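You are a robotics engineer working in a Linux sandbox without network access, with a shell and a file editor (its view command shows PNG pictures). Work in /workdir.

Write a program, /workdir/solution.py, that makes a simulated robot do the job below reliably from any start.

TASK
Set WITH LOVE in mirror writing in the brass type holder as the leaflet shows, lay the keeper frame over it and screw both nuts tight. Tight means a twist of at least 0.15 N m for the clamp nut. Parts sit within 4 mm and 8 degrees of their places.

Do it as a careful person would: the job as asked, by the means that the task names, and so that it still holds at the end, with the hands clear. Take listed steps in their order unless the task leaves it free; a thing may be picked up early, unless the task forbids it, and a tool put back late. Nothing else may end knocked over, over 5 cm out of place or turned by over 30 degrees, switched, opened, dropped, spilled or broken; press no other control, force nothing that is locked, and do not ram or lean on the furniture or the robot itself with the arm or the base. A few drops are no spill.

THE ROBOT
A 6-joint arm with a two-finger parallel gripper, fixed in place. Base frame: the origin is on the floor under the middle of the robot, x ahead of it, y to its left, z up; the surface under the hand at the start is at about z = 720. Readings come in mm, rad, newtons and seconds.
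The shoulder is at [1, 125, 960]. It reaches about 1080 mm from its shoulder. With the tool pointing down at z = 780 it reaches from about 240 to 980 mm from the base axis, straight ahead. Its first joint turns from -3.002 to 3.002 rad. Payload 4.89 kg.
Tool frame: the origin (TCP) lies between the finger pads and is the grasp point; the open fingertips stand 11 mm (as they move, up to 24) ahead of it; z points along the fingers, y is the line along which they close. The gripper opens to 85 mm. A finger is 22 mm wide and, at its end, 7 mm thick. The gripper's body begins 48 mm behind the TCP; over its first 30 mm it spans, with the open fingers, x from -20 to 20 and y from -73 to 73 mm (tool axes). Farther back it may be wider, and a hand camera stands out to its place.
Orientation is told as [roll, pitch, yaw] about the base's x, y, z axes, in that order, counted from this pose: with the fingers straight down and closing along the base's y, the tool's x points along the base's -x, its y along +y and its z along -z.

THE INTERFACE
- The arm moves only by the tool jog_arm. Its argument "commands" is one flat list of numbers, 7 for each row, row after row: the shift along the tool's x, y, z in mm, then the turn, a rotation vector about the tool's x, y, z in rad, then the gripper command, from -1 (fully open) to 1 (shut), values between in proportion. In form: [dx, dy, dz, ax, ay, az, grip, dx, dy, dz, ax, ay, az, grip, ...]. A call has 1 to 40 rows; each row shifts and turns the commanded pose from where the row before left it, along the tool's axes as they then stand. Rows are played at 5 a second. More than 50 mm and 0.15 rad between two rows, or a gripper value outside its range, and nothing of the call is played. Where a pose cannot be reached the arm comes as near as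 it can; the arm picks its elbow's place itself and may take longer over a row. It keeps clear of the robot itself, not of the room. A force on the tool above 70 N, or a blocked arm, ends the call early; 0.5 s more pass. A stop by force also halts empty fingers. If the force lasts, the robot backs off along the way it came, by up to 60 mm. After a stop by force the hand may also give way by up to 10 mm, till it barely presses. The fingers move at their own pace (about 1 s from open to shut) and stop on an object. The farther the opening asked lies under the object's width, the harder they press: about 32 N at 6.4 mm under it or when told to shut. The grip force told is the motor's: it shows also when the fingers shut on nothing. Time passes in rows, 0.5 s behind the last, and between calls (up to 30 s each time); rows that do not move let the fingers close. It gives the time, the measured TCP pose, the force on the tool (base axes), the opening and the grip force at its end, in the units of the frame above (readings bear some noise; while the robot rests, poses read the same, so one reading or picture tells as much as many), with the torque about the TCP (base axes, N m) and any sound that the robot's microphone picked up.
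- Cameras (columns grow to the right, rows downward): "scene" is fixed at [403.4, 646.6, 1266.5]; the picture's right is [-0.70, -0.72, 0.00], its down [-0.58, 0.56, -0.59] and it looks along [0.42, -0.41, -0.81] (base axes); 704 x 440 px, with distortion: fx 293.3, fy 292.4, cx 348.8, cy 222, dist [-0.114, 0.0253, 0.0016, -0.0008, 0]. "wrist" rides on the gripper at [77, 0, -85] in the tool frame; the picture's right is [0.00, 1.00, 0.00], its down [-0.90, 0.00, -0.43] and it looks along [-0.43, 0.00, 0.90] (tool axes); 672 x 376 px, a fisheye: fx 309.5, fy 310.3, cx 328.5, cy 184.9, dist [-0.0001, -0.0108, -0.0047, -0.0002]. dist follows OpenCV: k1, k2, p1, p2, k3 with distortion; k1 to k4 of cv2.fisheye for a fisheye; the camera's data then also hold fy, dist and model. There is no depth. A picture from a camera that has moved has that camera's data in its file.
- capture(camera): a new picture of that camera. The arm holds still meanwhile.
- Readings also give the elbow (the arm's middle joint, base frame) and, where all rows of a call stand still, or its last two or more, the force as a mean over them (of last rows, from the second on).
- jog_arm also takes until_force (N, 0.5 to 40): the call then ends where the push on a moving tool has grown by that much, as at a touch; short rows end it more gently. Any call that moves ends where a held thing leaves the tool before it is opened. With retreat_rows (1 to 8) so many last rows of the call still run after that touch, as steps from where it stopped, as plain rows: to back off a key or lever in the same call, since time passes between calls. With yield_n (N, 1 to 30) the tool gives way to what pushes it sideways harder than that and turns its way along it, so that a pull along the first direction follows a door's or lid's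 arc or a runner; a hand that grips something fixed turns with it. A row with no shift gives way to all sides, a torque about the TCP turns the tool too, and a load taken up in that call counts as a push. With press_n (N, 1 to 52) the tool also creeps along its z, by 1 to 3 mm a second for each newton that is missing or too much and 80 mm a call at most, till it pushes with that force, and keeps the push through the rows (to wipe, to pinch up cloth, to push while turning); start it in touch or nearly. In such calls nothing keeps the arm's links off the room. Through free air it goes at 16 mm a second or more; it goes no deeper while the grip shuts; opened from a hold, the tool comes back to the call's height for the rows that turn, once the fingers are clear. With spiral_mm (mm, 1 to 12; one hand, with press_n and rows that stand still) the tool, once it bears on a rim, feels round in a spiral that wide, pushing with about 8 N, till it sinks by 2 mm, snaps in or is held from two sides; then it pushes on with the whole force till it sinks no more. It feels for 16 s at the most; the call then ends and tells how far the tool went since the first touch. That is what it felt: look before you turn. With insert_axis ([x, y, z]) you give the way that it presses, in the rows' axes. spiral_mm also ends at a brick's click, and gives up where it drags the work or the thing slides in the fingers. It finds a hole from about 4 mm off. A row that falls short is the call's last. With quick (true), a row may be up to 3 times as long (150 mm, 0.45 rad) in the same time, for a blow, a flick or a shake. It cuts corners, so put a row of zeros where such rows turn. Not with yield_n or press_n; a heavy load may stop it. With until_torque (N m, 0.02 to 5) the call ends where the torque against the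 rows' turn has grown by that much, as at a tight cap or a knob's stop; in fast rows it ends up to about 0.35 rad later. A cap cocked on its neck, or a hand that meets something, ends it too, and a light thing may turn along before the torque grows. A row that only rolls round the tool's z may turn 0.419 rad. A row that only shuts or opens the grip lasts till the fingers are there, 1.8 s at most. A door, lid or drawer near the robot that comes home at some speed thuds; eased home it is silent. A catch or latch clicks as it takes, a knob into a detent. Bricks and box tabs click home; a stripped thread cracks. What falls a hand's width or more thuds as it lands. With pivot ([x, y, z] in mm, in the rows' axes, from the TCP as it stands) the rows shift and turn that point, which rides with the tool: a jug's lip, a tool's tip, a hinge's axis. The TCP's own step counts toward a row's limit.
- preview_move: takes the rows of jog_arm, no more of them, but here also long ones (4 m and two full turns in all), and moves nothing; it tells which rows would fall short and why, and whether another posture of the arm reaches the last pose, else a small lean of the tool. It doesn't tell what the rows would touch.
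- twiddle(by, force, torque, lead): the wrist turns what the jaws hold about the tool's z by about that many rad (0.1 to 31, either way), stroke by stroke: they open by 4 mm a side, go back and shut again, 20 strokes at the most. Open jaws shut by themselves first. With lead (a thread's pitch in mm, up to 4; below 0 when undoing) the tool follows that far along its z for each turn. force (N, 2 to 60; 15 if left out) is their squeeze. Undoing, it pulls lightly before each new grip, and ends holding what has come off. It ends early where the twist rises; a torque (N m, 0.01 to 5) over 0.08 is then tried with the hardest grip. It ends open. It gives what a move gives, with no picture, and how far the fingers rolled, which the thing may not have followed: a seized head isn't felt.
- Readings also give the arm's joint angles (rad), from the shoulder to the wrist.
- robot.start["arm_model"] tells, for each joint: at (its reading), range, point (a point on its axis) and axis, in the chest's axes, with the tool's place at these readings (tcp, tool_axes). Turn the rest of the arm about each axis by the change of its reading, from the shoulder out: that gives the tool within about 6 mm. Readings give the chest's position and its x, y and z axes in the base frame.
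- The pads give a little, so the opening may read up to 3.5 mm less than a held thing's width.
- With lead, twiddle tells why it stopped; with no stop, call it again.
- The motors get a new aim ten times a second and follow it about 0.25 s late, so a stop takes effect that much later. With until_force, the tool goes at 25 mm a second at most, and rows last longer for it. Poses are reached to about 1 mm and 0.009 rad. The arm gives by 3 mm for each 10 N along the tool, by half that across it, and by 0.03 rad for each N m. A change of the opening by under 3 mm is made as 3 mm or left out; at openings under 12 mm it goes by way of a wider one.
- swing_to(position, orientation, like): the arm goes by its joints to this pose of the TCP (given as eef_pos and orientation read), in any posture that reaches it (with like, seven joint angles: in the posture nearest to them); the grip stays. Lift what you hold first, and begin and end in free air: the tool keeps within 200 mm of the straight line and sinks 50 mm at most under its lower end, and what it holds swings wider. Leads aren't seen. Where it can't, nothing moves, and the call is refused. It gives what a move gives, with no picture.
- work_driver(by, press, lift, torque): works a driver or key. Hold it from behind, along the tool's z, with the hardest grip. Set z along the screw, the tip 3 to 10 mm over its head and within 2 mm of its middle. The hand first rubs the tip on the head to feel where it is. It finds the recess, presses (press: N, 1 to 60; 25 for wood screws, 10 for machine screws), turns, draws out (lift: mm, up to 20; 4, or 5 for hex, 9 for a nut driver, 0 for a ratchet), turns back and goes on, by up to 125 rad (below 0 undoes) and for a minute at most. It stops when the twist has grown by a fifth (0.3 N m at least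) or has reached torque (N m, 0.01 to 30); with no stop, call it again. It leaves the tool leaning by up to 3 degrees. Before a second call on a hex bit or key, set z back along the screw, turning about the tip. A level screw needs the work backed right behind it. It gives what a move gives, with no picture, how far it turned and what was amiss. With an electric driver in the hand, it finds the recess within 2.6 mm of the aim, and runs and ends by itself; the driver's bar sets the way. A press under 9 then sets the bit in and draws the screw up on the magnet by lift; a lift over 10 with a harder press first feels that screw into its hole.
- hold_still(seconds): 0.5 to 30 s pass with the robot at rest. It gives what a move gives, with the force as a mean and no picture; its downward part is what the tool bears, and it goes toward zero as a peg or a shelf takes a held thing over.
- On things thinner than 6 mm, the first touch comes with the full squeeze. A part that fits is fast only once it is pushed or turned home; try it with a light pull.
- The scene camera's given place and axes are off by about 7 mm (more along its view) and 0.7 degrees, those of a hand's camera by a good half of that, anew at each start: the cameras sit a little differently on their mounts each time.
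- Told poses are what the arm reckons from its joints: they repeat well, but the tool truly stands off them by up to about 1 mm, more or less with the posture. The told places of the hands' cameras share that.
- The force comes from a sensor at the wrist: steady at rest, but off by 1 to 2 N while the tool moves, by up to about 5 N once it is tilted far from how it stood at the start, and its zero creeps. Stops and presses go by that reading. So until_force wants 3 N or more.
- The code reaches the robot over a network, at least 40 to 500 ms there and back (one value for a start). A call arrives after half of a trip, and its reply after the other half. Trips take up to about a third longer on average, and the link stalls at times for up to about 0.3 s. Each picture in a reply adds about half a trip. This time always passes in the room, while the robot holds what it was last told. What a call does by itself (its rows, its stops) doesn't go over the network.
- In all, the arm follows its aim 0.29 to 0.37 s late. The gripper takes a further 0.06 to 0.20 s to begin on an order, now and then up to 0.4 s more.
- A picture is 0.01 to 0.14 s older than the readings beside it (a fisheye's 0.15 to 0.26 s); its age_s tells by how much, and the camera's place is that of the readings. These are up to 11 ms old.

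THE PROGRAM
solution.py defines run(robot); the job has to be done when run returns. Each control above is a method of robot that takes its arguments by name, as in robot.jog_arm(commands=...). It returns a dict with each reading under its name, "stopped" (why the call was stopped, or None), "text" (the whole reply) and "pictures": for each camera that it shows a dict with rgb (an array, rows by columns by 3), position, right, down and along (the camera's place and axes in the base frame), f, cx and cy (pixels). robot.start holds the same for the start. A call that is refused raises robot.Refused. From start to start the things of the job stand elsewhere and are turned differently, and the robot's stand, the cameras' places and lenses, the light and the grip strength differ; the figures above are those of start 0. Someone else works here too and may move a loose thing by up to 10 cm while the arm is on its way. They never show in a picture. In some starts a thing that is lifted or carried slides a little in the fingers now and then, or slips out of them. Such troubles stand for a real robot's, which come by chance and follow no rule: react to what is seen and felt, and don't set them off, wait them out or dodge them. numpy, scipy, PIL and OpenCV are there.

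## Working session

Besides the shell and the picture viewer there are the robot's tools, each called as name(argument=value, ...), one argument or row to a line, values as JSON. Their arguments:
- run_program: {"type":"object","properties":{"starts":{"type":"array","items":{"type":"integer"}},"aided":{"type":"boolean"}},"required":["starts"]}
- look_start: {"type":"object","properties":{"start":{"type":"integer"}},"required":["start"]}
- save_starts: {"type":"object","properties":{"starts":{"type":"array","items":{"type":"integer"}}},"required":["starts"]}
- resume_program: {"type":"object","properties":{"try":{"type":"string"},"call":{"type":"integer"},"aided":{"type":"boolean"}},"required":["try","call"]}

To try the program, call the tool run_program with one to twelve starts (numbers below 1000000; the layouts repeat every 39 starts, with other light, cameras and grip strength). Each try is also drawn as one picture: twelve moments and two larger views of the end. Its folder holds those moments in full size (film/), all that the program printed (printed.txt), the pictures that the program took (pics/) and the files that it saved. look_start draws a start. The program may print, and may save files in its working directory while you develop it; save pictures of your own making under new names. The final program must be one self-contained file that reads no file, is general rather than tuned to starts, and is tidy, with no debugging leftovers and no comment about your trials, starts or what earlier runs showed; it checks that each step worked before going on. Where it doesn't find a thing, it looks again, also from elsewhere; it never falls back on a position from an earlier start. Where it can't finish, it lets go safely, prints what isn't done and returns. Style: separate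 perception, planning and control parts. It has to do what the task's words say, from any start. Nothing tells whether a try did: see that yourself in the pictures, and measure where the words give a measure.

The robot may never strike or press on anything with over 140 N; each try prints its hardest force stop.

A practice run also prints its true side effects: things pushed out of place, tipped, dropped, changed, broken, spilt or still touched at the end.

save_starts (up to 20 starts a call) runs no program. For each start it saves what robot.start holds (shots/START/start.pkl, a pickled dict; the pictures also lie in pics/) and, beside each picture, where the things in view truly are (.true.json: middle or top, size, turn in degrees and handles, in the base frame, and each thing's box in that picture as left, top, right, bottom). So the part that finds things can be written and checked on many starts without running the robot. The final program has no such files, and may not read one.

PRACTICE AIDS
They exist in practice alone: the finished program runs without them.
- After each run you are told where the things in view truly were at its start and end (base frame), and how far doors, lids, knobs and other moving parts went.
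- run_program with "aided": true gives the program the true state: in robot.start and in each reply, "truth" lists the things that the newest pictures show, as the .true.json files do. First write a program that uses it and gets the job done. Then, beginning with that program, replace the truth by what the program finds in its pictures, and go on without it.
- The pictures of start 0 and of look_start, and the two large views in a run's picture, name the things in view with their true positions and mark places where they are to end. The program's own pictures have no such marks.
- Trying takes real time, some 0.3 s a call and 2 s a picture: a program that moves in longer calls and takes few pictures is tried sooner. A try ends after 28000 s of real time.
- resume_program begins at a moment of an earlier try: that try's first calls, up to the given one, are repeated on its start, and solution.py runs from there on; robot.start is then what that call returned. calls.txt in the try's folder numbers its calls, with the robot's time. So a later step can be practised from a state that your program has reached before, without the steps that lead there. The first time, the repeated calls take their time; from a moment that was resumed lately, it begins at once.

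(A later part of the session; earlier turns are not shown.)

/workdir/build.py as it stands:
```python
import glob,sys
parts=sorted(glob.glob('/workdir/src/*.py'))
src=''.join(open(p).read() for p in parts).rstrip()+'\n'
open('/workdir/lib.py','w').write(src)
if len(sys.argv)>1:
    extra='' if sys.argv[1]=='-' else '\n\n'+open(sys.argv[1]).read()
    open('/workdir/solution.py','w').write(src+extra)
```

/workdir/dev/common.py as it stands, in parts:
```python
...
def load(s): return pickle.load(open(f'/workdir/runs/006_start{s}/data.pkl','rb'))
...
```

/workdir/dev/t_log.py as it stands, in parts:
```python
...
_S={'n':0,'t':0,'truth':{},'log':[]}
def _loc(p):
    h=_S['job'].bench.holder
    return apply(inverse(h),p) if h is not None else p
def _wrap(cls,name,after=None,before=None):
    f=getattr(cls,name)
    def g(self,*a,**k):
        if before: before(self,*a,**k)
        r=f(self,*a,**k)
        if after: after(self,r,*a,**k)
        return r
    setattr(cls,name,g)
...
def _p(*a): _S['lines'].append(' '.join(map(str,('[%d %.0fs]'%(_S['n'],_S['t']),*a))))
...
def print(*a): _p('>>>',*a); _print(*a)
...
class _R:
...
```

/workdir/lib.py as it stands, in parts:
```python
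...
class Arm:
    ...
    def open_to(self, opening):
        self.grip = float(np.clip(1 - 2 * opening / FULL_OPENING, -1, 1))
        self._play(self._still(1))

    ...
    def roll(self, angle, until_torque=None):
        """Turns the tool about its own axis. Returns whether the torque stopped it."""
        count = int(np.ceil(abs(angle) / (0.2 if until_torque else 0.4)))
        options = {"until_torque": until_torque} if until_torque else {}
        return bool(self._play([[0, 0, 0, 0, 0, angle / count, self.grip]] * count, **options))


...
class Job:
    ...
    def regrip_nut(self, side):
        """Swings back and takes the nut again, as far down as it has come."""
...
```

```bash
cd /workdir && sed -n 140,260p runs/019_start0/full.txt | cut -c1-260; echo; sed -n 470,560p runs/019_start0/calls.txt | cut -c1-220
```

```text
[571 1117s]     feel False [-189.7   69.5   28.7] left 0.3 w 33.9
[573 1120s]   took w 20.7 F 32
[575 1123s]     held d [0.  0.1 0.6] rot [0. 0. 0.] sup 0.66 ['TRUE', array([-0.4, -0.1,  0. ]), 0]
[578 1127s]     feel True [86.8 -0.6 52.8] left 13.7 w 20.7
[581 1131s]     feel True [84.5 -0.7 52.7] left 13.6 w 20.7
[584 1134s]     feel True [85.8 -1.4 53. ] left 13.9 w 20.7
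[587 1138s]     feel True [85.8  0.7 52.9] left 13.8 w 20.7
[590 1142s]     feel True [87.7 -0.6 52.7] left 13.6 w 20.7
[594 1147s]     feel True [85.7 -1.6 52.8] left 13.7 w 20.7
[599 1153s]     feel True [85.7  1.5 52.6] left 13.5 w 20.7
[602 1157s]     feel True [87.7 -0.6 52.6] left 13.5 w 20.7
[605 1161s]     feel True [88.   1.6 52.7] left 13.6 w 20.7
[608 1164s]     feel True [84.6  0.5 52.7] left 13.6 w 20.7
[612 1169s]     feel True [87.  -2.6 52.7] left 13.6 w 20.7
[615 1173s]     feel True [86.9  1.7 52.5] left 13.4 w 20.7
[618 1177s]     feel True [89.1 -0.2 52.8] left 13.7 w 20.7
[622 1182s]     feel True [84.2 -1.5 52.6] left 13.4 w 20.7
[625 1186s]     feel True [84.1  0.5 52.6] left 13.5 w 20.7
[628 1190s]     feel True [85.3 -2.4 52.5] left 13.3 w 20.7
[632 1195s]     feel True [85.1  2.3 52.5] left 13.3 w 20.7
[636 1200s]     feel True [87.2 -2.7 52.6] left 13.4 w 20.7
[640 1205s]     feel True [87.3  2.7 52.5] left 13.4 w 20.7
[643 1208s]     feel True [88.3 -0.6 52.6] left 13.5 w 20.7
[646 1212s]     feel True [88.5  1.6 52.4] left 13.3 w 20.7
[647 1213s] >>> Could not yet screw the first nut tight: the nut does not go on its stud.
[648 1215s]   put [160.   0. -13.] T0
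[650 1226s]     feel True [159.5   1.1  16.5] left 2.7 w 20.7
[659 1243s]   examine [159.3   1. ] 'nut' at [159.3   1.   -6.6] yaw 45 T0 q0.51 s0.71 l1.48
[667 1265s]   examine [189.9  71.9] none
[675 1288s]   examine [-73.3 111.9] none
[679 1298s]   examine [159.6   1.1] 'nut' at [159.6   1.1  -6.9] yaw 45 T0 q0.49 s0.76 l1.49
[679 1298s]   take 'nut' lean 0 open 34 span 21.6
[685 1312s]     feel False [159.9   0.8  16.6] left 0.5 w 34.4
[687 1315s]   took w 21.6 F 31
[689 1317s]     held d [ 0.  -0.1  0.6] rot [-0.  0.  0.] sup 0.59 ['TRUE', array([-0.7,  0.1, -0.2]), 0]
[691 1320s]     feel True [86.2  0.3 52.7] left 13.6 w 21.6
[694 1324s]     feel True [84.9  0.3 52.7] left 13.6 w 21.6
[697 1328s]     feel True [86.1 -0.8 52.6] left 13.5 w 21.6
[700 1331s]     feel True [86.1  1.5 52.7] left 13.6 w 21.6
[703 1335s]     feel True [87.2  0.4 52.7] left 13.6 w 21.6
[706 1338s]     feel True [85.3 -1.  52.7] left 13.6 w 21.6
[709 1342s]     feel True [85.3  1.1 52.6] left 13.5 w 21.6
[712 1346s]     feel True [87.2 -1.  52.5] left 13.4 w 21.6
[715 1350s]     feel True [87.5  1.3 52.6] left 13.5 w 21.6
[718 1354s]     feel True [84.5  0.3 52.4] left 13.3 w 21.6
[721 1358s]     feel True [86.5 -2.  52.3] left 13.2 w 21.6
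[724 1361s]     feel True [86.3  2.2 52.3] left 13.2 w 21.6
[727 1365s]     feel True [88.2  0.4 52.5] left 13.4 w 21.6
[730 1369s]     feel True [84.3 -0.8 52.3] left 13.2 w 21.6
[733 1373s]     feel True [84.3  1.1 52.4] left 13.3 w 21.6
[736 1376s]     feel True [85.3 -2.  52.3] left 13.2 w 21.6
[739 1380s]     feel True [85.3  2.4 52.4] left 13.3 w 21.6
[742 1384s]     feel True [87.2 -1.9 52.2] left 13.1 w 21.6
[745 1388s]     feel True [87.2  2.7 52.3] left 13.2 w 21.6
[748 1392s]     feel True [88.5 -0.6 52.2] left 13.1 w 21.6
[751 1395s]     feel True [88.5  1.6 52.3] left 13.2 w 21.6
[752 1396s] >>> Could not yet screw the first nut tight: the nut does not go on its stud.
[753 1398s]   put [160.   0. -13.] T0
[755 1409s]     feel True [159.8  -0.1  16. ] left 1.9 w 21.6
[764 1426s]   examine [160.   -0.2] 'nut' at [160.   -0.2  -6.6] yaw 45 T0 q0.51 s0.71 l1.41
[768 1435s]   examine [160.   -0.2] 'nut' at [160.   -0.2  -6.8] yaw 45 T0 q0.50 s0.70 l1.44
[768 1435s]   take 'nut' lean 0 open 34 span 21.6
[772 1447s]     feel False [159.7  -0.1  16.8] left 0.4 w 33.9
[774 1450s]   took w 22.1 F 32
[775 1451s] STOP stopped in row 5: the held thing left the tool; the commanded pose is now the measured one
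[775 1451s] >>> Could not yet screw the first nut tight: a move was cut short (stopped in row 5: the held thing left the tool; the commanded pose is now the measured one).
[782 1461s]   survey K(-200,-75)0.69 | N(-150,-10)0.70 | nut(116,1)0.45 | ?(190,71) | ?(73,111)
[790 1482s]   examine [ 72.7 112.2] none
[798 1505s]   examine [190.1  71.8] none
[802 1514s]   examine [116.4   0.6] 'nut' at [116.4   0.6  -6.9] yaw 45 T0 q0.45 s0.72 l1.17
[802 1514s] >>> Could not yet screw the first nut tight: there is no room to take the nut.
[809 1526s]   examine [116.4   0.5] 'nut' at [116.4   0.5  -6.7] yaw 45 T0 q0.45 s0.72 l1.23
[809 1526s] >>> Could not yet screw the first nut tight: there is no room to take the nut.
[816 1538s]   examine [116.2   0.5] 'nut' at [116.2   0.5  -6.6] yaw 45 T0 q0.48 s0.70 l1.17
[816 1538s] >>> Could not yet screw the first nut tight: there is no room to take the nut.
[823 1549s]   examine [116.3   0.5] 'nut' at [116.3   0.5  -7. ] yaw 45 T0 q0.45 s0.71 l1.19
[823 1549s] >>> Could not yet screw the first nut tight: there is no room to take the nut.
[828 1556s] >>> Not done: screw the first nut tight; screw the second nut tight
[828 1556s] cpu 94

470 924.0 s jog_arm
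471 926.3 s jog_arm
472 927.7 s jog_arm
473 929.2 s jog_arm
474 931.2 s jog_arm
475 931.4 s capture
476 932.7 s jog_arm
477 935.0 s jog_arm
478 936.1 s jog_arm
479 937.5 s jog_arm
480 938.5 s jog_arm
481 941.0 s jog_arm
482 942.3 s jog_arm
483 944.3 s jog_arm
484 945.7 s jog_arm
485 948.2 s jog_arm
486 949.6 s jog_arm
487 951.5 s jog_arm
488 952.7 s jog_arm
489 955.3 s jog_arm
490 956.8 s jog_arm
491 958.8 s jog_arm
492 960.0 s jog_arm
493 962.5 s jog_arm
494 963.9 s jog_arm
495 965.8 s jog_arm
496 967.0 s jog_arm
497 969.5 s jog_arm
498 970.9 s jog_arm
499 972.9 s jog_arm
500 974.0 s jog_arm
501 976.6 s jog_arm
502 978.1 s jog_arm
503 980.1 s jog_arm
504 981.4 s jog_arm
505 984.0 s jog_arm
506 985.4 s jog_arm
507 988.2 s jog_arm
508 990.8 s jog_arm
509 993.4 s jog_arm
510 994.7 s jog_arm
511 996.6 s jog_arm
512 998.4 s jog_arm
513 1001.0 s jog_arm
514 1002.4 s jog_arm
515 1004.3 s jog_arm
516 1006.1 s jog_arm
517 1008.6 s jog_arm
518 1010.0 s jog_arm
519 1011.9 s jog_arm
520 1013.5 s jog_arm
521 1016.0 s jog_arm
522 1017.4 s jog_arm
523 1019.8 s jog_arm
524 1020.9 s jog_arm
525 1023.5 s jog_arm
526 1024.8 s jog_arm
527 1026.8 s jog_arm
528 1028.5 s jog_arm
529 1031.1 s jog_arm
530 1032.5 s jog_arm
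531 1034.4 s jog_arm
532 1035.6 s jog_arm
533 1038.2 s jog_arm
534 1039.5 s jog_arm
535 1041.5 s jog_arm
536 1043.6 s jog_arm
537 1046.2 s jog_arm
538 1047.5 s jog_arm
539 1049.5 s jog_arm
540 1050.6 s jog_arm
541 1053.3 s jog_arm
542 1054.6 s jog_arm
543 1056.6 s jog_arm
544 1058.3 s jog_arm
545 1060.9 s jog_arm
546 1062.3 s jog_arm
547 1064.6 s jog_arm
548 1066.0 s jog_arm
549 1068.5 s jog_arm
550 1069.9 s jog_arm
551 1070.9 s jog_arm
552 1073.0 s jog_arm
553 1075.2 s jog_arm
554 1075.3 s capture
555 1079.2 s jog_arm
556 1079.3 s capture
557 1083.6 s jog_arm
558 1083.7 s capture
559 1092.5 s jog_arm
560 1092.6 s capture
```

```bash
cd /workdir && grep -n "" runs/019_start1/full.txt | cut -c1-200 | sed -n 1,200p
```

```text
1:[2 4s] holder rough [559.8 420.3 743. ] -44.8
2:[19 37s]     feel True [ 0.4 -0.1 25.7] left 15.6 w 0.0
3:[21 41s] >>> Could not yet measure the holder: the floor of the holder's pocket is not where it seems.
4:[25 47s] holder rough [559.2 419.1 743. ] -44.8
5:[42 81s]     feel True [-0.2 -0.1 17.7] left 7.6 w 0.0
6:[44 84s] seen z 744.5 felt 744.2
7:[44 84s] holder [562.  421.  744.2] -44.97 mount [-0.5  2.1  8.4] [-0.9 -0.6  2.3]
8:[48 90s]     keeperfit [ -0.2 110.   -3.9] T0.7 sup 0.82
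9:[48 90s] keeper [ -0.2 110.   -3.9] 0.1
10:[62 106s]   survey K(-200,-75)0.60 | I(213,-30)0.44 | O(-223,-21)0.57 |  (271,-140)0.43 | N(-150,-10)0.60 | L(-192,-143)0.53 | W(6,-114)0.52 | V(230,-129)0.56 | H(99,-69)0.55 | T(-33,-88)0.47 | E(1
11:[67 127s]   examine [   6.1 -114.4] 'W' at [   6.1 -114.4   -1.4] yaw -10 T0 q0.64 s0.69 l0.48
12:[67 127s]   take 'W' lean 0 open 32 span 20.0
13:[71 136s]     feel False [   6.  -114.2   18.8] left 0.3 w 32.3
14:[73 139s]   took w 20.0 F 25
15:[75 141s]     held d [ 0.  -0.1  0.8] rot [-0.  0.  0.] sup 0.61 ['TRUE', array([ 0.1, -0.4,  1.5]), 0]
16:[78 148s]     feel True [52.   0.4 26.7] left 5.3 w 20.0
17:[80 151s]     feel True [54.6  0.  27.7] left 3.3 w 20.0
18:[86 161s]     seated 'W' [-0.1  0.3] q0.71 s0.80
19:[91 168s]   examine [212.5 -30.2] 'I' at [212.5 -30.2  -2. ] yaw -138 T0 q0.66 s0.80 l0.44
20:[91 168s]   take 'I' lean 0 open 32 span 20.0
21:[95 178s]     feel False [218.2 -26.1  18.8] left 0.9 w 31.7
22:[97 181s]   took w 20.0 F 25
23:[99 187s]     held d [-0.  -0.  -2.2] rot [-0.  0. -0.] sup 0.65 ['TRUE', array([-0.6, -0. , -0.1]), 0]
24:[103 195s]     feel True [28.7 -0.1 25.8] left 6.8 w 20.0
25:[105 198s]     feel True [31.3 -0.2 26.7] left 3.6 w 20.0
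26:[111 207s]     seated 'I' [-0.  -0.2] q0.49 s0.79
27:[116 215s]   examine [-33.7 -88. ] 'T' at [-33.7 -88.   -1.8] yaw 147 T0 q0.64 s0.74 l0.21
28:[116 215s]   take 'T' lean 0 open 32 span 20.0
29:[121 229s]     feel False [-30.2 -89.6  18.5] left 0.9 w 32.3
30:[123 232s]   took w 20.0 F 25
31:[125 239s]     held d [-0.  -0.2  1. ] rot [-0.  0.  0.] sup 0.70 ['TRUE', array([0.1, 0.3, 2.6]), 0]
32:[128 245s]     feel True [20.7  0.2 27.6] left 5.9 w 20.0
33:[130 248s]     feel True [22.4  0.4 28.5] left 4.3 w 20.0
34:[136 258s]     seated 'T' [-0.2  0.3] q0.61 s0.74
35:[141 266s]   examine [ 98.1 -69.1] 'H' at [ 98.1 -69.1  -2. ] yaw -57 T0 q0.68 s0.73 l0.41
36:[141 266s]   take 'H' lean 0 open 32 span 20.0
37:[145 274s]     feel False [ 96.7 -66.2  18.7] left 0.6 w 31.7
38:[147 276s]   took w 20.0 F 25
39:[149 280s]     held d [-0.  -0.1  0.1] rot [-0. -0. -0.] sup 0.56 ['TRUE', array([-0.9, -0.1,  0.8]), 0]
40:[151 285s]     feel True [ 5.6  0.5 26.9] left 5.7 w 20.0
41:[153 288s]     feel True [ 7.6  0.5 28. ] left 4.3 w 20.0
42:[159 298s]     seated 'H' [-0.1  0.4] q0.69 s0.79
43:[164 306s]   examine [ 271.  -139.8] ' ' at [ 271.  -139.8   -5. ] yaw 134 T0 q0.65 s0.66 l0.44
44:[164 306s]   take ' ' lean 0 open 32 span 20.0
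45:[169 320s]     feel False [ 276.4 -145.7   19. ] left 0.4 w 32.0
46:[171 323s]   took w 20.0 F 25
47:[172 328s] STOP stopped in row 25: the held thing left the tool; the commanded pose is now the measured one
48:[172 328s] >>> Could not yet set the spacer: a move was cut short (stopped in row 25: the held thing left the tool; the commanded pose is now the measured one).
49:[179 337s]   survey K(-200,-75)0.60 | O(-223,-21)0.57 | N(-150,-10)0.60 | L(-192,-143)0.53 | V(230,-128)0.56 | E(18,-164)0.48 | nut(-190,70)0.61 | nut(190,70)0.60 |  (95,-72)0.26
50:[187 358s]   examine [ 95.4 -73.8] ' ' at [ 95.4 -73.8  -9.9] yaw -119 T90 q0.69 s0.48 l0.38
51:[195 382s]   examine [ 95.4 -73.9] ' ' at [ 95.4 -73.9  -9.8] yaw 36 T90 q0.70 s0.47 l0.37
52:[195 382s]   take ' ' lean 54 open 32.0 span 20.0
53:[200 396s]     feel False [ 97.5 -92.   10.9] left 0.8 w 32.0
54:[202 398s]   took w 20.0 F 25
55:[202 398s]   put [100. -80. -13.] T0
56:[204 409s]     feel True [ 86.  -94.6  13.3] left 4.3 w 20.0
57:[211 421s]   examine [101.5 -78.9] ' ' at [101.5 -78.9  -5.2] yaw -135 T0 q0.62 s0.70 l0.55
58:[215 429s]   examine [101.3 -79.1] ' ' at [101.3 -79.1  -5.2] yaw -135 T0 q0.62 s0.71 l0.52
59:[215 429s]   take ' ' lean 0 open 32 span 20.0
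60:[219 439s]     feel False [107.  -72.5  19.1] left 1.1 w 31.7
61:[221 442s]   took w 20.0 F 25
62:[223 447s]     held d [-0.  -0.1 -0.9] rot [-0. -0. -0.] sup 0.66 ['TRUE', array([-0. ,  0.1, -0.4]), 0]
63:[225 453s]     feel True [-11.9   0.4  25.8] left 5.3 w 20.0
64:[227 456s]     feel True [-8.7  0.3 26.9] left 3.1 w 20.0
65:[238 474s]   examine [-192.4 -142.9] 'L' at [-192.4 -142.9   -2.3] yaw -117 T0 q0.65 s0.78 l0.19
66:[238 474s]   take 'L' lean 0 open 32 span 20.0
67:[242 484s]     feel False [-189.6 -138.    17.8] left 0.4 w 32.0
68:[244 486s]   took w 20.0 F 25
69:[246 491s]     held d [-0.  -0.1 -0.9] rot [-0.  0. -0.] sup 0.62 ['TRUE', array([0. , 0.3, 0. ]), 0]
70:[248 497s]     feel True [-18.2   0.2  25.5] left 5.9 w 20.0
71:[250 500s]     feel True [-16.   -0.1  26.7] left 3.9 w 20.0
72:[256 510s]     seated 'L' [-0.  -0.1] q0.64 s0.71
73:[261 518s]   examine [-223.7  -20.3] 'O' at [-223.7  -20.3   -1.9] yaw -52 T0 q0.71 s0.69 l0.40
74:[261 518s]   take 'O' lean 0 open 32 span 20.0
75:[265 526s]     feel False [-224.5  -18.5   18.3] left 0.7 w 32.3
76:[267 529s]   took w 20.0 F 25
77:[268 531s] STOP stopped in row 7: the held thing left the tool; the commanded pose is now the measured one
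78:[268 531s] >>> Could not yet set the letter O: a move was cut short (stopped in row 7: the held thing left the tool; the commanded pose is now the measured one).
79:[275 540s]   survey K(-200,-74)0.60 | N(-150,-9)0.60 | V(229,-129)0.56 | E(17,-164)0.48 | nut(-190,70)0.61 | nut(190,69)0.60 | N(-174,-69)0.18
80:[283 561s]   examine [-172.7  -68.3] 'O' at [-172.7  -68.3   -4.4] yaw 57 T90 q0.64 s0.60 l0.38
81:[291 586s]   examine [-172.7  -68.2] 'O' at [-172.7  -68.2   -4.4] yaw 53 T90 q0.62 s0.54 l0.37
82:[291 586s] >>> Could not yet set the letter O: there is no room to take it.
83:[302 614s]   examine [-172.5  -67.9] 'O' at [-172.5  -67.9   -4.5] yaw -126 T90 q0.66 s0.58 l0.37
84:[302 614s]   take 'O' lean 36 open 27.0 span 20.0
85:[308 635s]     feel False [-163.4  -51.6   14.9] left 0.7 w 26.9
86:[310 638s]   took w 20.0 F 25
87:[310 638s]   put [-160. -100.  -13.] T0
88:[313 653s]     feel True [-155.1 -117.9   16.9] left 4.1 w 20.0
89:[320 668s]   examine [-160.5  -99. ] 'O' at [-160.5  -99.    -2.3] yaw 106 T0 q0.69 s0.71 l0.38
90:[324 677s]   examine [-160.5  -99. ] 'O' at [-160.5  -99.    -2.1] yaw 107 T0 q0.67 s0.70 l0.38
91:[324 677s]   take 'O' lean 0 open 32 span 20.0
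92:[330 692s]     feel False [-159.9 -101.    18.6] left 0.6 w 32.3
93:[332 695s]   took w 20.0 F 25
94:[334 703s]     held d [ 0.  -0.1  0. ] rot [-0.  0. -0.] sup 0.57 ['TRUE', array([ 0.2, -0.2, -0.1]), 0]
95:[339 712s]     feel True [-29.9   0.4  26.4] left 5.2 w 20.0
96:[341 715s]     feel True [-27.1   0.2  27.8] left 3.6 w 20.0
97:[347 725s]     seated 'O' [ 0.  -0.1] q0.63 s0.73
98:[352 733s]   examine [ 229.5 -129.1] 'V' at [ 229.5 -129.1   -1.7] yaw -165 T0 q0.68 s0.75 l0.35
99:[352 733s]   take 'V' lean 0 open 32 span 20.0
100:[356 743s]     feel False [ 233.2 -127.9   18. ] left 0.8 w 31.7
101:[358 746s]   took w 20.0 F 24
102:[360 752s]     held d [-0.   0.  -0.8] rot [0. 0. 0.] sup 0.51 ['TRUE', array([-0.4,  0.3,  0.9]), 0]
103:[362 758s]     feel True [-48.9   0.7  26.3] left 7.0 w 20.0
104:[364 761s]     feel True [-46.2   0.3  27.4] left 3.7 w 20.0
105:[370 771s]     seated 'V' [-0.1  0.4] q0.64 s0.74
106:[375 778s]   examine [  17. -164.] 'E' at [  17. -164.  -12.] yaw 174 T0 q0.62 s0.80 l0.27
107:[375 778s]   take 'E' lean 0 open 32 span 20.0
108:[379 790s]     feel False [  22.4 -164.2   11.1] left 0.5 w 31.7
109:[381 793s]   took w 20.0 F 25
110:[383 799s]     held d [-0.  -0.1 -0.9] rot [-0.   0.1 -0. ] sup 0.70 ['TRUE', array([-0.6, -0.3,  1.4]), 0]
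111:[386 806s]     feel True [-63.    0.5  29.1] left 6.4 w 20.0
112:[388 809s]     feel True [-61.6   0.6  29.8] left 3.4 w 20.0
113:[394 819s]     seated 'E' [0.2 0.2] q0.61 s0.75
114:[399 825s]     keeperfit [ -0.4 110.   -3.9] T0.8 sup 0.78
115:[399 825s] keeper [ -0.4 110.   -3.9] -0.1
116:[399 825s]   take 'keeper' lean 1 open 58 span 44.0
117:[403 833s]     feel False [ -0.9 110.1  17.1] left 0.9 w 58.4
118:[405 837s]   took w 43.5 F 25
119:[407 839s]     held d [-0.3 -0.1  0.1] rot [-0.  -0.1 -0.1] sup 0.81 ['TRUE', array([ 0.4, -0.3,  0.3]), 1]
120:[410 845s]     feel True [ 0.   0.4 21.8] left 4.7 w 43.5
121:[418 858s]     keeperfit [0.7 0.4 0.5] T0.4 sup 0.96
122:[418 858s] keeper [0.7 0.4 0.5] -0.1
123:[423 867s]   examine [189.5  69.2] 'nut' at [189.5  69.2   5.4] yaw 45 T0 q0.52 s0.72 l1.37
124:[423 867s]   take 'nut' lean 0 open 34 span 21.6
125:[428 880s]     feel False [189.6  69.1  28.6] left 0.5 w 33.9
126:[430 882s]   took w 20.8 F 25
127:[432 884s]     held d [ 0.  -0.   0.5] rot [-0.  0.  0.] sup 0.65 ['TRUE', array([-0.2,  0.1,  0.7]), 0]
128:[435 890s]     feel True [86.2  0.1 41.4] left 2.7 w 20.8
129:[496 998s] >>> Could not yet screw the first nut tight: the nut is not on its stud.
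130:[497 999s] STOP stopped in row 3: the held thing left the tool; the commanded pose is now the measured one
131:[497 999s] >>> While making safe: a move was cut short (stopped in row 3: the held thing left the tool; the commanded pose is now the measured one).
132:[506 1021s]   examine [ 72.3 112.4] none
133:[510 1030s]   examine [-190.    69.8] 'nut' at [-190.    69.8    5.1] yaw 45 T0 q0.53 s0.70 l1.42
134:[510 1030s]   take 'nut' lean 0 open 34 span 21.6
135:[515 1043s]     feel False [-190.7   69.3   28.4] left 0.9 w 33.6
136:[517 1046s]   took w 20.8 F 25
137:[519 1049s]     held d [ 0.  -0.1  1.1] rot [-0.  0.  0.] sup 0.49 ['TRUE', array([ 0. , -0.3,  1. ]), 1]
138:[522 1053s]     feel True [85.2  0.5 53. ] left 13.6 w 20.8
139:[525 1056s]     feel True [84.   0.2 53. ] left 13.6 w 20.8
140:[528 1060s]     feel True [85.9 -1.  53.1] left 13.7 w 20.8
141:[531 1064s]     feel True [85.2  1.8 53.1] left 13.7 w 20.8
142:[534 1067s]     feel True [86.9  0.2 53. ] left 13.6 w 20.8
143:[540 1074s]     feel True [83.7 -1.1 52.8] left 13.4 w 20.8
144:[543 1078s]     feel True [84.2  1.1 52.9] left 13.5 w 20.8
145:[546 1082s]     feel True [86.1 -1.1 52.8] left 13.4 w 20.8
146:[550 1086s]     feel True [86.5  1.2 52.8] left 13.4 w 20.8
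147:[553 1090s]     feel True [83.3 -0.1 52.6] left 13.2 w 20.8
148:[556 1094s]     feel True [85.6 -2.  52.7] left 13.3 w 20.8
149:[559 1097s]     feel True [85.2  2.1 52.7] left 13.3 w 20.8
150:[562 1100s]     feel True [87.5  0.4 52.7] left 13.3 w 20.8
151:[565 1104s]     feel True [82.9 -0.8 52.9] left 13.5 w 20.8
152:[568 1108s]     feel True [82.9  1.  52.8] left 13.4 w 20.8
153:[571 1112s]     feel True [84.1 -2.2 52.7] left 13.3 w 20.8
154:[574 1115s]     feel True [84.2  2.4 52.8] left 13.4 w 20.8
155:[577 1119s]     feel True [86.9 -2.6 52.9] left 13.5 w 20.8
156:[580 1123s]     feel True [86.7  2.4 52.8] left 13.4 w 20.8
157:[583 1126s]     feel True [87.9 -1.2 52.7] left 13.3 w 20.8
158:[586 1130s]     feel True [87.5  1.5 52.6] left 13.2 w 20.8
159:[587 1131s] >>> Could not yet screw the first nut tight: the nut does not go on its stud.
160:[588 1132s]   put [160.   0. -13.] T0
161:[590 1143s]     feel True [160.4   0.3  16.1] left 1.7 w 20.8
162:[599 1160s]   examine [160.2  -0.4] 'nut' at [160.2  -0.4  -7.2] yaw 45 T0 q0.50 s0.65 l1.47
163:[607 1183s]   examine [189.7  71.1] none
164:[615 1206s]   examine [-73.5 112.3] none
165:[619 1216s]   examine [160.4  -0.2] 'nut' at [160.4  -0.2  -7.3] yaw 45 T0 q0.52 s0.64 l1.49
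166:[619 1216s]   take 'nut' lean 0 open 34 span 21.6
167:[624 1229s]     feel False [160.2  -1.   16.1] left 0.8 w 33.9
168:[626 1232s]   took w 21.6 F 25
169:[628 1233s]     held d [ 0.  -0.1  0.8] rot [-0.  0.  0.] sup 0.57 ['TRUE', array([-0.1, -0.5, -0.6]), 0]
170:[631 1237s]     feel True [85.6  0.3 52.6] left 13.4 w 21.6
171:[634 1240s]     feel True [84.7  0.6 52.7] left 13.5 w 21.6
172:[639 1246s]     feel True [86.5 -0.6 52.6] left 13.4 w 21.6
173:[642 1250s]     feel True [86.1  1.8 52.7] left 13.5 w 21.6
174:[647 1256s]     feel True [87.7  0.6 52.6] left 13.4 w 21.6
175:[651 1261s]     feel True [84.2 -0.7 52.5] left 13.3 w 21.6
176:[657 1268s]     feel True [84.6  1.1 52.7] left 13.5 w 21.6
177:[660 1272s]     feel True [86.8 -0.7 52.5] left 13.3 w 21.6
178:[663 1275s]     feel True [86.9  1.8 52.7] left 13.5 w 21.6
179:[668 1281s]     feel True [83.3  0.6 52.5] left 13.3 w 21.6
180:[671 1285s]     feel True [85.1 -2.2 52.5] left 13.3 w 21.6
181:[674 1288s]     feel True [86.1  2.6 52.5] left 13.3 w 21.6
182:[677 1292s]     feel True [88.1 -0.2 52.4] left 13.2 w 21.6
183:[680 1296s]     feel True [83.9 -0.6 52.4] left 13.2 w 21.6
184:[686 1303s]     feel True [84.2  1.6 52.3] left 13.1 w 21.6
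185:[689 1306s]     feel True [85.2 -1.9 52.1] left 12.9 w 21.6
186:[692 1310s]     feel True [85.2  2.8 52.3] left 13.1 w 21.6
187:[696 1315s]     feel True [86.5 -2.3 52.2] left 13.0 w 21.6
188:[700 1320s]     feel True [87.5  2.5 52.2] left 13.0 w 21.6
189:[703 1324s]     feel True [88.7 -1.  52.2] left 13.0 w 21.6
190:[707 1328s]     feel True [88.2  1.5 52.2] left 13.0 w 21.6
191:[708 1330s] >>> Could not yet screw the first nut tight: the nut does not go on its stud.
192:[709 1331s]   put [160.   0. -13.] T0
193:[711 1342s]     feel True [159.8   1.   15.8] left 1.9 w 21.6
194:[720 1359s]   examine [159.8   0.2] 'nut' at [159.8   0.2  -7.3] yaw 45 T0 q0.50 s0.66 l1.51
195:[724 1368s]   examine [159.9   0.2] 'nut' at [159.9   0.2  -7.3] yaw 45 T0 q0.50 s0.69 l1.48
196:[724 1368s]   take 'nut' lean 0 open 34 span 21.6
197:[729 1381s]     feel False [159.8  -0.1  16.4] left 0.4 w 33.6
198:[731 1384s]   took w 22.1 F 25
199:[733 1385s]     held d [0.  0.2 1. ] rot [0. 0. 0.] sup 0.55 ['TRUE', array([0.1, 0.4, 0. ]), 0]
200:[735 1388s]     feel True [85.6  0.4 53.2] left 13.6 w 22.1
```

```bash
cd /workdir && sed -n 125,140p runs/019_start0/full.txt | cut -c1-260; cat dev/t_nut2.py; head -5 runs/019_start0/calls.txt
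```

```text
[453 891s]     feel True [-0.1  0.3 22.1] left 4.9 w 43.7
[461 905s]     keeperfit [0.  0.5 0.3] T0.3 sup 0.98
[461 905s] keeper [0.  0.5 0.3] -0.0
[466 914s]   examine [190.3  69.2] 'nut' at [190.3  69.2   5.4] yaw 45 T0 q0.51 s0.69 l1.40
[466 914s]   take 'nut' lean 0 open 34 span 21.6
[471 926s]     feel False [191.1  70.   28.7] left 1.2 w 33.9
[473 929s]   took w 20.7 F 32
[475 931s]     held d [ 0.  -0.1  0.9] rot [-0.  0.  0.] sup 0.65 ['TRUE', array([-0.4,  0.2, -0.2]), 0]
[477 935s]     feel True [87.1 -0.1 45.5] left 6.2 w 20.7
[550 1070s] >>> Could not yet screw the first nut tight: the nut is not on its stud.
[551 1071s] STOP stopped in row 3: the held thing left the tool; the commanded pose is now the measured one
[551 1071s] >>> While making safe: a move was cut short (stopped in row 3: the held thing left the tool; the commanded pose is now the measured one).
[560 1092s]   examine [ 73.  111.9] none
[564 1102s]   examine [-190.    69.5] 'nut' at [-190.    69.5    5.1] yaw 45 T0 q0.62 s0.70 l1.30
[564 1102s]   take 'nut' lean 0 open 34 span 21.6
[571 1117s]     feel False [-189.7   69.5   28.7] left 0.3 w 33.9
def things(r):
    t=r['truth']; return t['things'] if isinstance(t,dict) else t
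def run(robot):
    np.set_printoptions(precision=2,suppress=True,linewidth=200)
    import pickle
    st=dict(robot.start)
    if 'eef_pos' not in st: st.update(robot.hold_still(seconds=0.5))
    print(st.keys())
    if 'arm_model' not in st: st['arm_model']=MODEL
    robot.start=st
    a=Arm(robot); a.open_to(34)
    H=level_pose([562.3,421.3,743.2],-45*DEG)
    def cap():
        r=robot.capture(camera='wrist')
        print('   truth',[(t['name'],t['centre'],t['yaw'],t['tilt']) for t in things(r) if t['name']=='clamp nut' or 'i slug' in t['name']])
    def show(tag):
        q=inverse(H)@a.pose
        print(tag,q[:3,3],'yaw %.2f'%heading(q[:3,0]),'aim',(inverse(H)@a.aim)[:3,3],'F',a.force@H[:3,:3],'M',a.moment@H[:3,:3],a.opening,a.squeeze,(a.reply['stopped'] or '')[:18],a.reply['t'])
    G=shift(0,0,24.2)@FINGERS_DOWN
    a.open_to(26)
    P=lambda ang,z: H@shift(86.3,-0.2,z)@G@turn(Z,ang)
    a.move(P(-0.5,15.5)); a.tare(); show('start'); cap()
    def roll(ang,n):
        return [[0,0,0,0,0,ang/n,a.grip]]*n
    for i in range(26):
        a.open_to(0)
        st=a._play(roll(1.0,5),until_torque=0.08); show('stroke %d'%i)
        if st:
            print(st)
            for k in range(25):
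                a._play(roll(0.04,1)+a._still(1)); show('    +0.04')
                if a.moment[2]>0.9: break
            cap()
            break
        a.open_to(26)
        a._play(roll(-1.0,3))
    a.open_to(26); a.move(shift(z=40)@a.aim); cap()
MODEL={'at': [0.38327, 0.20735, 0.0, 1.60378, 1.8106, 1.56975, 0.3831], 'range': [[-2.96706, 2.96706], [-1.65806, 1.95477], [0.0, 0.0], [0.03491, 2.86234], [-1.15192, 4.76475], [-2.96706, 2.96706], [-3.05433, 3.05433]], 'point': [[60.0, 0.0, 0.0], [8.4, 128.0, 0.0], [8.4, 128.0, 0.0], [138.5, 39.2, 415.9], [491.6, 181.6, 322.6], [444.1, 299.4, 322.6], [536.8, 336.9, 222.6]], 'axis': [[0.0, 0.0, 1.0], [-0.374, 0.9274, 0.0], [0.0, 0.0, 0.0], [-0.374, 0.9274, 0.0], [0.374, -0.9274, 0.0], [-0.9274, -0.374, 0.0005], [-0.0008, 0.0009, -1.0]], 'slides': [False, False, False, False, False, False, False], 'tcp': [536.7, 337.0, 80.5], 'tool_axes': [[-1.0, -0.0003, 0.0008], [-0.0003, 1.0, 0.0009], [-0.0008, 0.0009, -1.0]]}
1 3.6 s jog_arm
2 3.8 s capture
3 8.2 s jog_arm
4 8.3 s capture
5 11.8 s jog_arm
```

```bash
cd /workdir && cat > dev/t_nut3.py <<'EOF'
def run(robot):
    print(robot.start['text'])
    for i in range(3):
        r=robot.jog_arm(commands=[0,0,0,0,0,0,1.0]); print(r['text'])
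    r=robot.capture(camera='wrist')
    print(r.get('truth'))
EOF
python3 build.py dev/t_nut3.py
```

```text
(no output)
```

resume_program(
  try="019_start0",
  call=550,
  aided=true,
)

```text
start 0: the program ran to its end; ended at 1073 s after 4 calls; force stops 0; side effects: ft nut1 is still touched; picture: runs/020_start0/film.png
truly, at the start (base frame, mm): letter w slug middle [460.0, 489.0, 741.0], turned 92.0 degrees; letter i slug middle [612.0, 326.0, 741.0], turned 168.0 degrees; letter t slug middle [494.0, 383.0, 731.0], turned -32.0 degrees; letter h slug middle [327.0, 554.0, 728.0], turned -128.0 degrees; spacer slug middle [760.0, 322.0, 738.0], turned 11.0 degrees; letter l slug middle [573.0, 478.0, 741.0], turned -174.0 degrees; letter o slug middle [385.0, 540.0, 741.0], turned 53.0 degrees; letter v slug middle [533.0, 348.0, 731.0], turned 166.0 degrees; letter e slug middle [435.0, 521.0, 741.0], turned -46.0 degrees; keeper frame middle [675.0, 605.0, 742.0], turned -45.0 degrees; clamp nut middle [513.0, 711.0, 749.0], turned -45.0 degrees; clamp nut middle [781.0, 442.0, 749.0], turned -45.0 degrees; type holder middle [598.0, 527.0, 745.0], turned -45.0 degrees; type kit board middle [605.0, 534.0, 733.0], turned -45.0 degrees; letter n slug middle [484.0, 626.0, 741.0], turned -45.0 degrees; letter k slug middle [403.0, 615.0, 741.0], turned -45.0 degrees
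truly, at the end (base frame, mm): letter w slug middle [636.0, 489.0, 749.0], turned -45.0 degrees; letter i slug middle [625.0, 500.0, 749.0], turned -45.0 degrees; letter t slug middle [617.0, 508.0, 749.0], turned -45.0 degrees; letter h slug middle [606.0, 519.0, 749.0], turned -45.0 degrees; spacer slug middle [598.0, 528.0, 746.0], turned 135.0 degrees; letter l slug middle [591.0, 534.0, 749.0], turned -45.0 degrees; letter o slug middle [580.0, 545.0, 749.0], turned 135.0 degrees; letter v slug middle [568.0, 557.0, 749.0], turned -45.0 degrees; letter e slug middle [558.0, 567.0, 749.0], turned -45.0 degrees; keeper frame middle [598.0, 528.0, 746.0], turned -45.0 degrees; clamp nut middle [513.0, 711.0, 749.0], turned -45.0 degrees; clamp nut middle [659.0, 466.0, 759.0], turned -11.0 degrees; type holder middle [598.0, 527.0, 745.0], turned -45.0 degrees; type kit board middle [605.0, 534.0, 733.0], turned -45.0 degrees; letter n slug middle [484.0, 626.0, 741.0], turned -45.0 degrees; foil type leaflet middle [798.0, 722.0, 853.0], turned -45.0 degrees
573, 0.745]
elbow: [337.9, 154.1, 1243.1]
joints allow a turn about the tool's z of: [2.269, -3.665]
chest position: [-0.2, -0.2, 960.2]
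chest axes: [[1.0, 0.0, 0.0002], [0.0, 1.0, 0.0001], [-0.0002, -0.0001, 1.0]]
[{'name': 'letter w slug', 'centre': [636.0, 489.0, 749.0], 'size': [23.0, 26.0, 23.0], 'yaw': -45.0, 'tilt': 0, 'foot_top_z': [738.0, 761.0]}, {'name': 'letter i slug', 'centre': [625.0, 500.0, 749.0], 'size': [9.0, 26.0, 23.0], 'yaw': -45.0, 'tilt': 0, 'foot_top_z': [738.0, 761.0]}, {'name': 'letter t slug', 'centre': [617.0, 508.0, 749.0], 'size': [14.0, 26.0, 23.0], 'yaw': -45.0, 'tilt': 0, 'foot_top_z': [738.0, 761.0]}, {'name': 'letter h slug', 'centre': [606.0, 519.0, 749.0], 'size': [17.0, 26.0, 23.0], 'yaw': -45.0, 'tilt': 0, 'foot_top_z': [738.0, 761.0]}, {'name': 'spacer slug', 'centre': [598.0, 528.0, 746.0], 'size': [7.0, 26.0, 16.0], 'yaw': 135.0, 'tilt': 0, 'foot_top_z': [738.0, 754.0]}, {'name': 'letter l slug', 'centre': [591.0, 534.0, 749.0], 'size': [12.0, 26.0, 23.0], 'yaw': -45.0, 'tilt': 0, 'foot_top_z': [738.0, 761.0]}, {'name': 'letter o slug', 'centre': [580.0, 545.0, 749.0], 'size': [18.0, 26.0, 23.0], 'yaw': 135.0, 'tilt': 0, 'foot_top_z': [738.0, 761.0]}, {'name': 'letter v slug', 'centre': [568.0, 557.0, 749.0], 'size': [16.0, 26.0, 23.0], 'yaw': -45.0, 'tilt': 0, 'foot_top_z': [738.0, 761.0]}, {'name': 'letter e slug', 'centre': [558.0, 567.0, 749.0], 'size': [13.0, 26.0, 23.0], 'yaw': -45.0, 'tilt': 0, 'foot_top_z': [738.0, 761.0]}, {'name': 'keeper frame', 'centre': [598.0, 528.0, 746.0], 'size': [204.0, 44.0, 5.0], 'yaw': -45.0, 'tilt': 0, 'foot_top_z': [744.0, 749.0]}, {'name': 'clamp nut', 'centre': [513.0, 711.0, 749.0], 'size': [22.0, 21.0, 14.0], 'yaw': -45.0, 'tilt': 0, 'foot_top_z': [742.0, 756.0]}, {'name': 'clamp nut', 'centre': [659.0, 466.0, 759.0], 'size': [22.0, 21.0, 14.0], 'yaw': -11.0, 'tilt': 0, 'foot_top_z': [752.0, 766.0]}, {'name': 'type holder',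 'centre': [598.0, 527.0, 745.0], 'size': [204.0, 50.0, 31.0], 'yaw': -45.0, 'tilt': 0, 'foot_top_z': [730.0, 761.0]}, {'name': 'type kit board', 'centre': [605.0, 534.0, 733.0], 'size': [600.0, 320.0, 27.0], 'yaw': -45.0, 'tilt': 0, 'foot_top_z': [720.0, 747.0]}, {'name': 'letter n slug', 'centre': [484.0, 626.0, 741.0], 'size': [20.0, 26.0, 23.0], 'yaw': -45.0, 'tilt': 0, 'foot_top_z': [730.0, 753.0]}, {'name': 'foil type leaflet', 'centre': [798.0, 722.0, 853.0], 'size': [420.0, 193.0, 265.0], 'yaw': -45.0, 'tilt': 0, 'foot_top_z': [720.0, 985.0]}]
```

```bash
cd /workdir; cut -c1-250 runs/020_start0/printed.txt | head -70
```

```text
t: 1069.9
eef_pos: [659.3, 466.9, 792.1]
orientation: [0.0, -0.002, -0.258]
ft_force: [-0.1, 0.2, 2.6]
mean force: [-0.1, -0.75, 1.3]
moment: [-0.01, -0.02, 0.0]
grip_width: 2.5
gripper_force: 3.3
joint angles: [0.485, 0.841, 0.0, 1.293, 2.136, 1.573, 0.744]
elbow: [336.9, 153.8, 1242.9]
joints allow a turn about the tool's z of: [2.269, -3.665]
chest position: [-0.5, -0.4, 960.2]
chest axes: [[1.0, 0.0, 0.0004], [0.0, 1.0, 0.0003], [-0.0004, -0.0003, 1.0]]
t: 1070.8
eef_pos: [659.1, 466.9, 790.1]
orientation: [-0.001, 0.0, -0.258]
ft_force: [-0.7, -1.0, 6.4]
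mean force: [-0.86, -0.82, 6.57]
moment: [0.0, 0.1, 0.01]
grip_width: 0.0
gripper_force: 21.4
joint angles: [0.485, 0.843, 0.0, 1.293, 2.136, 1.573, 0.744]
elbow: [338.0, 154.0, 1242.0]
joints allow a turn about the tool's z of: [2.269, -3.665]
chest position: [-0.2, -0.2, 960.2]
chest axes: [[1.0, 0.0, 0.0002], [0.0, 1.0, 0.0001], [-0.0002, -0.0001, 1.0]]
t: 1071.8
eef_pos: [659.1, 466.8, 790.1]
orientation: [-0.001, 0.0, -0.26]
ft_force: [-0.6, -0.8, 6.8]
mean force: [-0.88, -0.84, 6.54]
moment: [-0.02, 0.13, 0.01]
grip_width: 0.0
gripper_force: 22.3
joint angles: [0.485, 0.843, 0.0, 1.293, 2.136, 1.573, 0.744]
elbow: [337.9, 154.1, 1243.1]
joints allow a turn about the tool's z of: [2.269, -3.665]
chest position: [-0.2, -0.2, 960.2]
chest axes: [[1.0, 0.0, 0.0002], [0.0, 1.0, 0.0001], [-0.0002, -0.0001, 1.0]]
t: 1072.8
eef_pos: [659.1, 466.8, 790.1]
orientation: [-0.001, 0.0, -0.26]
ft_force: [-0.6, -0.7, 6.6]
mean force: [-0.8, -0.87, 6.56]
moment: [-0.05, 0.08, 0.0]
grip_width: 0.0
gripper_force: 22.2
joint angles: [0.485, 0.843, 0.0, 1.293, 2.136, 1.573, 0.745]
elbow: [337.9, 154.1, 1243.1]
joints allow a turn about the tool's z of: [2.269, -3.665]
chest position: [-0.2, -0.2, 960.2]
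chest axes: [[1.0, 0.0, 0.0002], [0.0, 1.0, 0.0001], [-0.0002, -0.0001, 1.0]]
[{'name': 'letter w slug', 'centre': [636.0, 489.0, 749.0], 'size': [23.0, 26.0, 23.0], 'yaw': -45.0, 'tilt': 0, 'foot_top_z': [738.0, 761.0]}, {'name': 'letter i slug', 'centre': [625.0, 500.0, 749.0], 'size': [9.0, 26.0, 23.0], 'yaw': -45.0, 'tilt'
```

```bash
cd /workdir && cat > dev/mk_resume.py <<'EOF'
"""usage: mk_resume.py RUN BODYFILE : writes dev/_res.py = logging wrapper + state of RUN + body (def body(job))"""
import sys,pickle,re
sys.path.insert(0,'/workdir')
import numpy as np
run,body=sys.argv[1:3]
start=int(run.split('start')[1])
st=pickle.load(open(f'/workdir/shots/{start}/start.pkl','rb'))
L=pickle.load(open(f'/workdir/runs/{run}/log.pkl','rb'))[-1]
def ls(a): return np.round(np.array(a,float),6).tolist()
src=open('/workdir/dev/t_log.py').read()
src+=f'''
_MODEL={ {k:(ls(v)) for k,v in st['arm_model'].items()} }
_HOLDER=np.array({ls(L['holder'])}); _MOUNT=np.array({ls(L['mount'])})
_LINE=[(k,np.array(p)) for k,p in {[(k,ls(p)) for k,p in L['line']]}]
def run(robot):
    t0=_time.process_time()
    r=_R(robot); st=dict(robot.start)
    if 'eef_pos' not in st: st.update(robot.hold_still(seconds=0.5))
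    st['arm_model']=_MODEL; r.start=st
    _S['job']=job=Job(r)
    job.bench.holder,job.bench.mount,job.bench.line=_HOLDER,_MOUNT,_LINE
    job.arm.clear_height=_HOLDER[2,3]+68
    try: body(job)
    except Exception: print(_tb.format_exc())
    _p('cpu %.0f'%(_time.process_time()-t0))
    open('full.txt','w').write('\\n'.join(_S['lines']))
    _pickle.dump(_S['log'],open('log.pkl','wb'))
'''+open(body).read()
open('/workdir/dev/_res.py','w').write(src)
import os; os.system('cd /workdir && python3 build.py dev/_res.py')
EOF
cat > dev/b_nut.py <<'EOF'
def body(job):
    arm=job.arm; arm.grip=1.0
    _wrap(Arm,'_play',lambda s,r,rows,**k:_p('      play',len(rows),k,'pose',_loc(s.pose[:3,3]),'aim',_loc(s.aim[:3,3]),'w %.1f'%s.opening,'M %.2f'%s.moment[2],r, [l for l in _S['text'].splitlines() if ':' not in l[:45] or 'command' in l]))
    arm.roll(job.SWING); arm.open_to(26); job.started[1]=0.0
    for i in range(8):
        job.regrip_nut(1)
        arm.roll(2*job.SWING,until_torque=0.12)
        job.started[1]+=2*job.SWING
EOF
python3 dev/mk_resume.py 019_start0 dev/b_nut.py
```

```text
(no output)
```

resume_program(
  try="019_start0",
  call=477,
)

```text
start 0: the program ran to its end; ended at 996 s after 34 calls; force stops 0; side effects: ft nut1 is still touched; picture: runs/021_start0/film.png
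truly, at the start (base frame, mm): letter w slug middle [460.0, 489.0, 741.0], turned 92.0 degrees; letter i slug middle [612.0, 326.0, 741.0], turned 168.0 degrees; letter t slug middle [494.0, 383.0, 731.0], turned -32.0 degrees; letter h slug middle [327.0, 554.0, 728.0], turned -128.0 degrees; spacer slug middle [760.0, 322.0, 738.0], turned 11.0 degrees; letter l slug middle [573.0, 478.0, 741.0], turned -174.0 degrees; letter o slug middle [385.0, 540.0, 741.0], turned 53.0 degrees; letter v slug middle [533.0, 348.0, 731.0], turned 166.0 degrees; letter e slug middle [435.0, 521.0, 741.0], turned -46.0 degrees; keeper frame middle [675.0, 605.0, 742.0], turned -45.0 degrees; clamp nut middle [513.0, 711.0, 749.0], turned -45.0 degrees; clamp nut middle [781.0, 442.0, 749.0], turned -45.0 degrees; type holder middle [598.0, 527.0, 745.0], turned -45.0 degrees; type kit board middle [605.0, 534.0, 733.0], turned -45.0 degrees; letter n slug middle [484.0, 626.0, 741.0], turned -45.0 degrees; letter k slug middle [403.0, 615.0, 741.0], turned -45.0 degrees
truly, at the end (base frame, mm): letter w slug middle [636.0, 489.0, 749.0], turned -45.0 degrees; letter i slug middle [625.0, 500.0, 749.0], turned -45.0 degrees; letter t slug middle [617.0, 508.0, 749.0], turned -45.0 degrees; letter h slug middle [606.0, 519.0, 749.0], turned -45.0 degrees; spacer slug middle [598.0, 528.0, 746.0], turned 135.0 degrees; letter l slug middle [591.0, 534.0, 749.0], turned -45.0 degrees; letter o slug middle [580.0, 545.0, 749.0], turned 135.0 degrees; letter v slug middle [568.0, 557.0, 749.0], turned -45.0 degrees; letter e slug middle [558.0, 567.0, 749.0], turned -45.0 degrees; keeper frame middle [598.0, 528.0, 746.0], turned -45.0 degrees; clamp nut middle [513.0, 711.0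, 749.0], turned -45.0 degrees; clamp nut middle [659.0, 466.0, 761.0], turned 171.0 degrees; type holder middle [598.0, 527.0, 745.0], turned -45.0 degrees; type kit board middle [605.0, 534.0, 733.0], turned -45.0 degrees; letter n slug middle [484.0, 626.0, 741.0], turned -45.0 degrees; foil type leaflet middle [798.0, 722.0, 853.0], turned -45.0 degrees
```

```bash
cd /workdir && cut -c1-330 runs/021_start0/full.txt
```

```text
[1 936s]       play 2 {} pose [87.6 -0.3 45.6] aim [87.2 -0.2 45.8] w 20.7 M 0.02 None []
[2 938s]       play 1 {} pose [87.4  1.1 45.3] aim [87.2 -0.2 45.8] w 26.0 M 0.00 None []
[3 938s]       play 1 {} pose [87.4  1.1 45.2] aim [87.2 -0.2 45.8] w 26.0 M 0.01 None []
[4 941s]       play 9 {} pose [85.7  0.8 43.7] aim [86.  -0.  43.2] w 26.0 M 0.00 None []
[5 942s]       play 1 {} pose [86.4 -0.1 43.7] aim [86.  -0.  43.2] w 22.1 M 0.01 None []
[6 944s]       play 6 {'until_torque': 0.12} pose [86.4  0.2 43.5] aim [86.  -0.  43.2] w 22.1 M 0.02 None []
[7 946s]       play 1 {} pose [85.5  1.1 43.4] aim [86.  -0.  43.2] w 25.5 M 0.01 None []
[8 948s]       play 9 {} pose [85.5  1.1 43.5] aim [86. -0. 43.] w 25.5 M 0.00 None []
[9 950s]       play 1 {} pose [86.2  0.2 43.9] aim [86. -0. 43.] w 21.6 M -0.01 None []
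[10 952s]       play 6 {'until_torque': 0.12} pose [86.2  0.4 43.7] aim [86. -0. 43.] w 21.6 M 0.01 None []
[11 953s]       play 1 {} pose [86.3  0.5 43.7] aim [86. -0. 43.] w 26.3 M 0.00 None []
[12 956s]       play 9 {} pose [85.8  1.1 43.6] aim [86.  -0.  42.8] w 26.3 M -0.01 None []
[13 957s]       play 1 {} pose [86.4  0.1 43.5] aim [86.  -0.  42.8] w 21.3 M -0.01 None []
[14 959s]       play 6 {'until_torque': 0.12} pose [86.3  0.3 43.4] aim [86.  -0.  42.8] w 21.3 M 0.01 None []
[15 961s]       play 1 {} pose [86.5  0.3 43.3] aim [86.  -0.  42.8] w 26.0 M 0.00 None []
[16 963s]       play 9 {} pose [85.5  1.1 43.5] aim [86.  -0.  42.7] w 26.0 M 0.01 None []
[17 965s]       play 1 {} pose [86.3  0.1 43.7] aim [86.  -0.  42.7] w 22.1 M -0.01 None []
[18 967s]       play 6 {'until_torque': 0.12} pose [86.2  0.3 43.5] aim [86.  -0.  42.7] w 22.1 M 0.04 None []
[19 968s]       play 1 {} pose [85.2  1.3 43.4] aim [86.  -0.  42.7] w 25.5 M 0.00 None []
[20 970s]       play 9 {} pose [85.3  1.3 43.5] aim [86.  -0.  42.5] w 25.5 M -0.01 None []
[21 972s]       play 1 {} pose [86.3  0.3 43.6] aim [86.  -0.  42.5] w 21.6 M -0.01 None []
[22 974s]       play 6 {'until_torque': 0.12} pose [86.4  0.7 43.4] aim [86.  -0.  42.5] w 21.6 M 0.03 None []
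[23 976s]       play 1 {} pose [86.5  0.6 43.4] aim [86.  -0.  42.5] w 26.3 M 0.00 None []
[24 978s]       play 9 {} pose [85.1  1.1 43.4] aim [86.  -0.  42.3] w 26.3 M 0.00 None []
[25 979s]       play 1 {} pose [85.9  0.  43.6] aim [86.  -0.  42.3] w 21.3 M 0.01 None []
[26 981s]       play 6 {'until_torque': 0.12} pose [86.   0.7 43.5] aim [86.  -0.  42.3] w 21.3 M 0.02 None []
[27 983s]       play 1 {} pose [86.   0.7 43.4] aim [86.  -0.  42.3] w 26.0 M 0.01 None []
[28 985s]       play 9 {} pose [85.3  1.2 43.5] aim [86.  -0.  42.2] w 26.0 M -0.01 None []
[29 987s]       play 1 {} pose [86.   0.2 43.4] aim [86.  -0.  42.2] w 22.1 M -0.02 None []
[30 989s]       play 6 {'until_torque': 0.12} pose [86.1  0.5 43.3] aim [86.  -0.  42.2] w 22.1 M 0.00 None []
[31 990s]       play 1 {} pose [85.8  0.7 43.5] aim [86.  -0.  42.2] w 25.5 M 0.00 None []
[32 992s]       play 9 {} pose [85.8  0.7 43.3] aim [86. -0. 42.] w 25.5 M -0.01 None []
[33 994s]       play 1 {} pose [86.3  0.4 43.2] aim [86. -0. 42.] w 21.6 M -0.01 None []
[34 996s]       play 6 {'until_torque': 0.12} pose [86.2  0.4 43. ] aim [86. -0. 42.] w 21.6 M 0.01 None []
[34 996s] cpu 0
```

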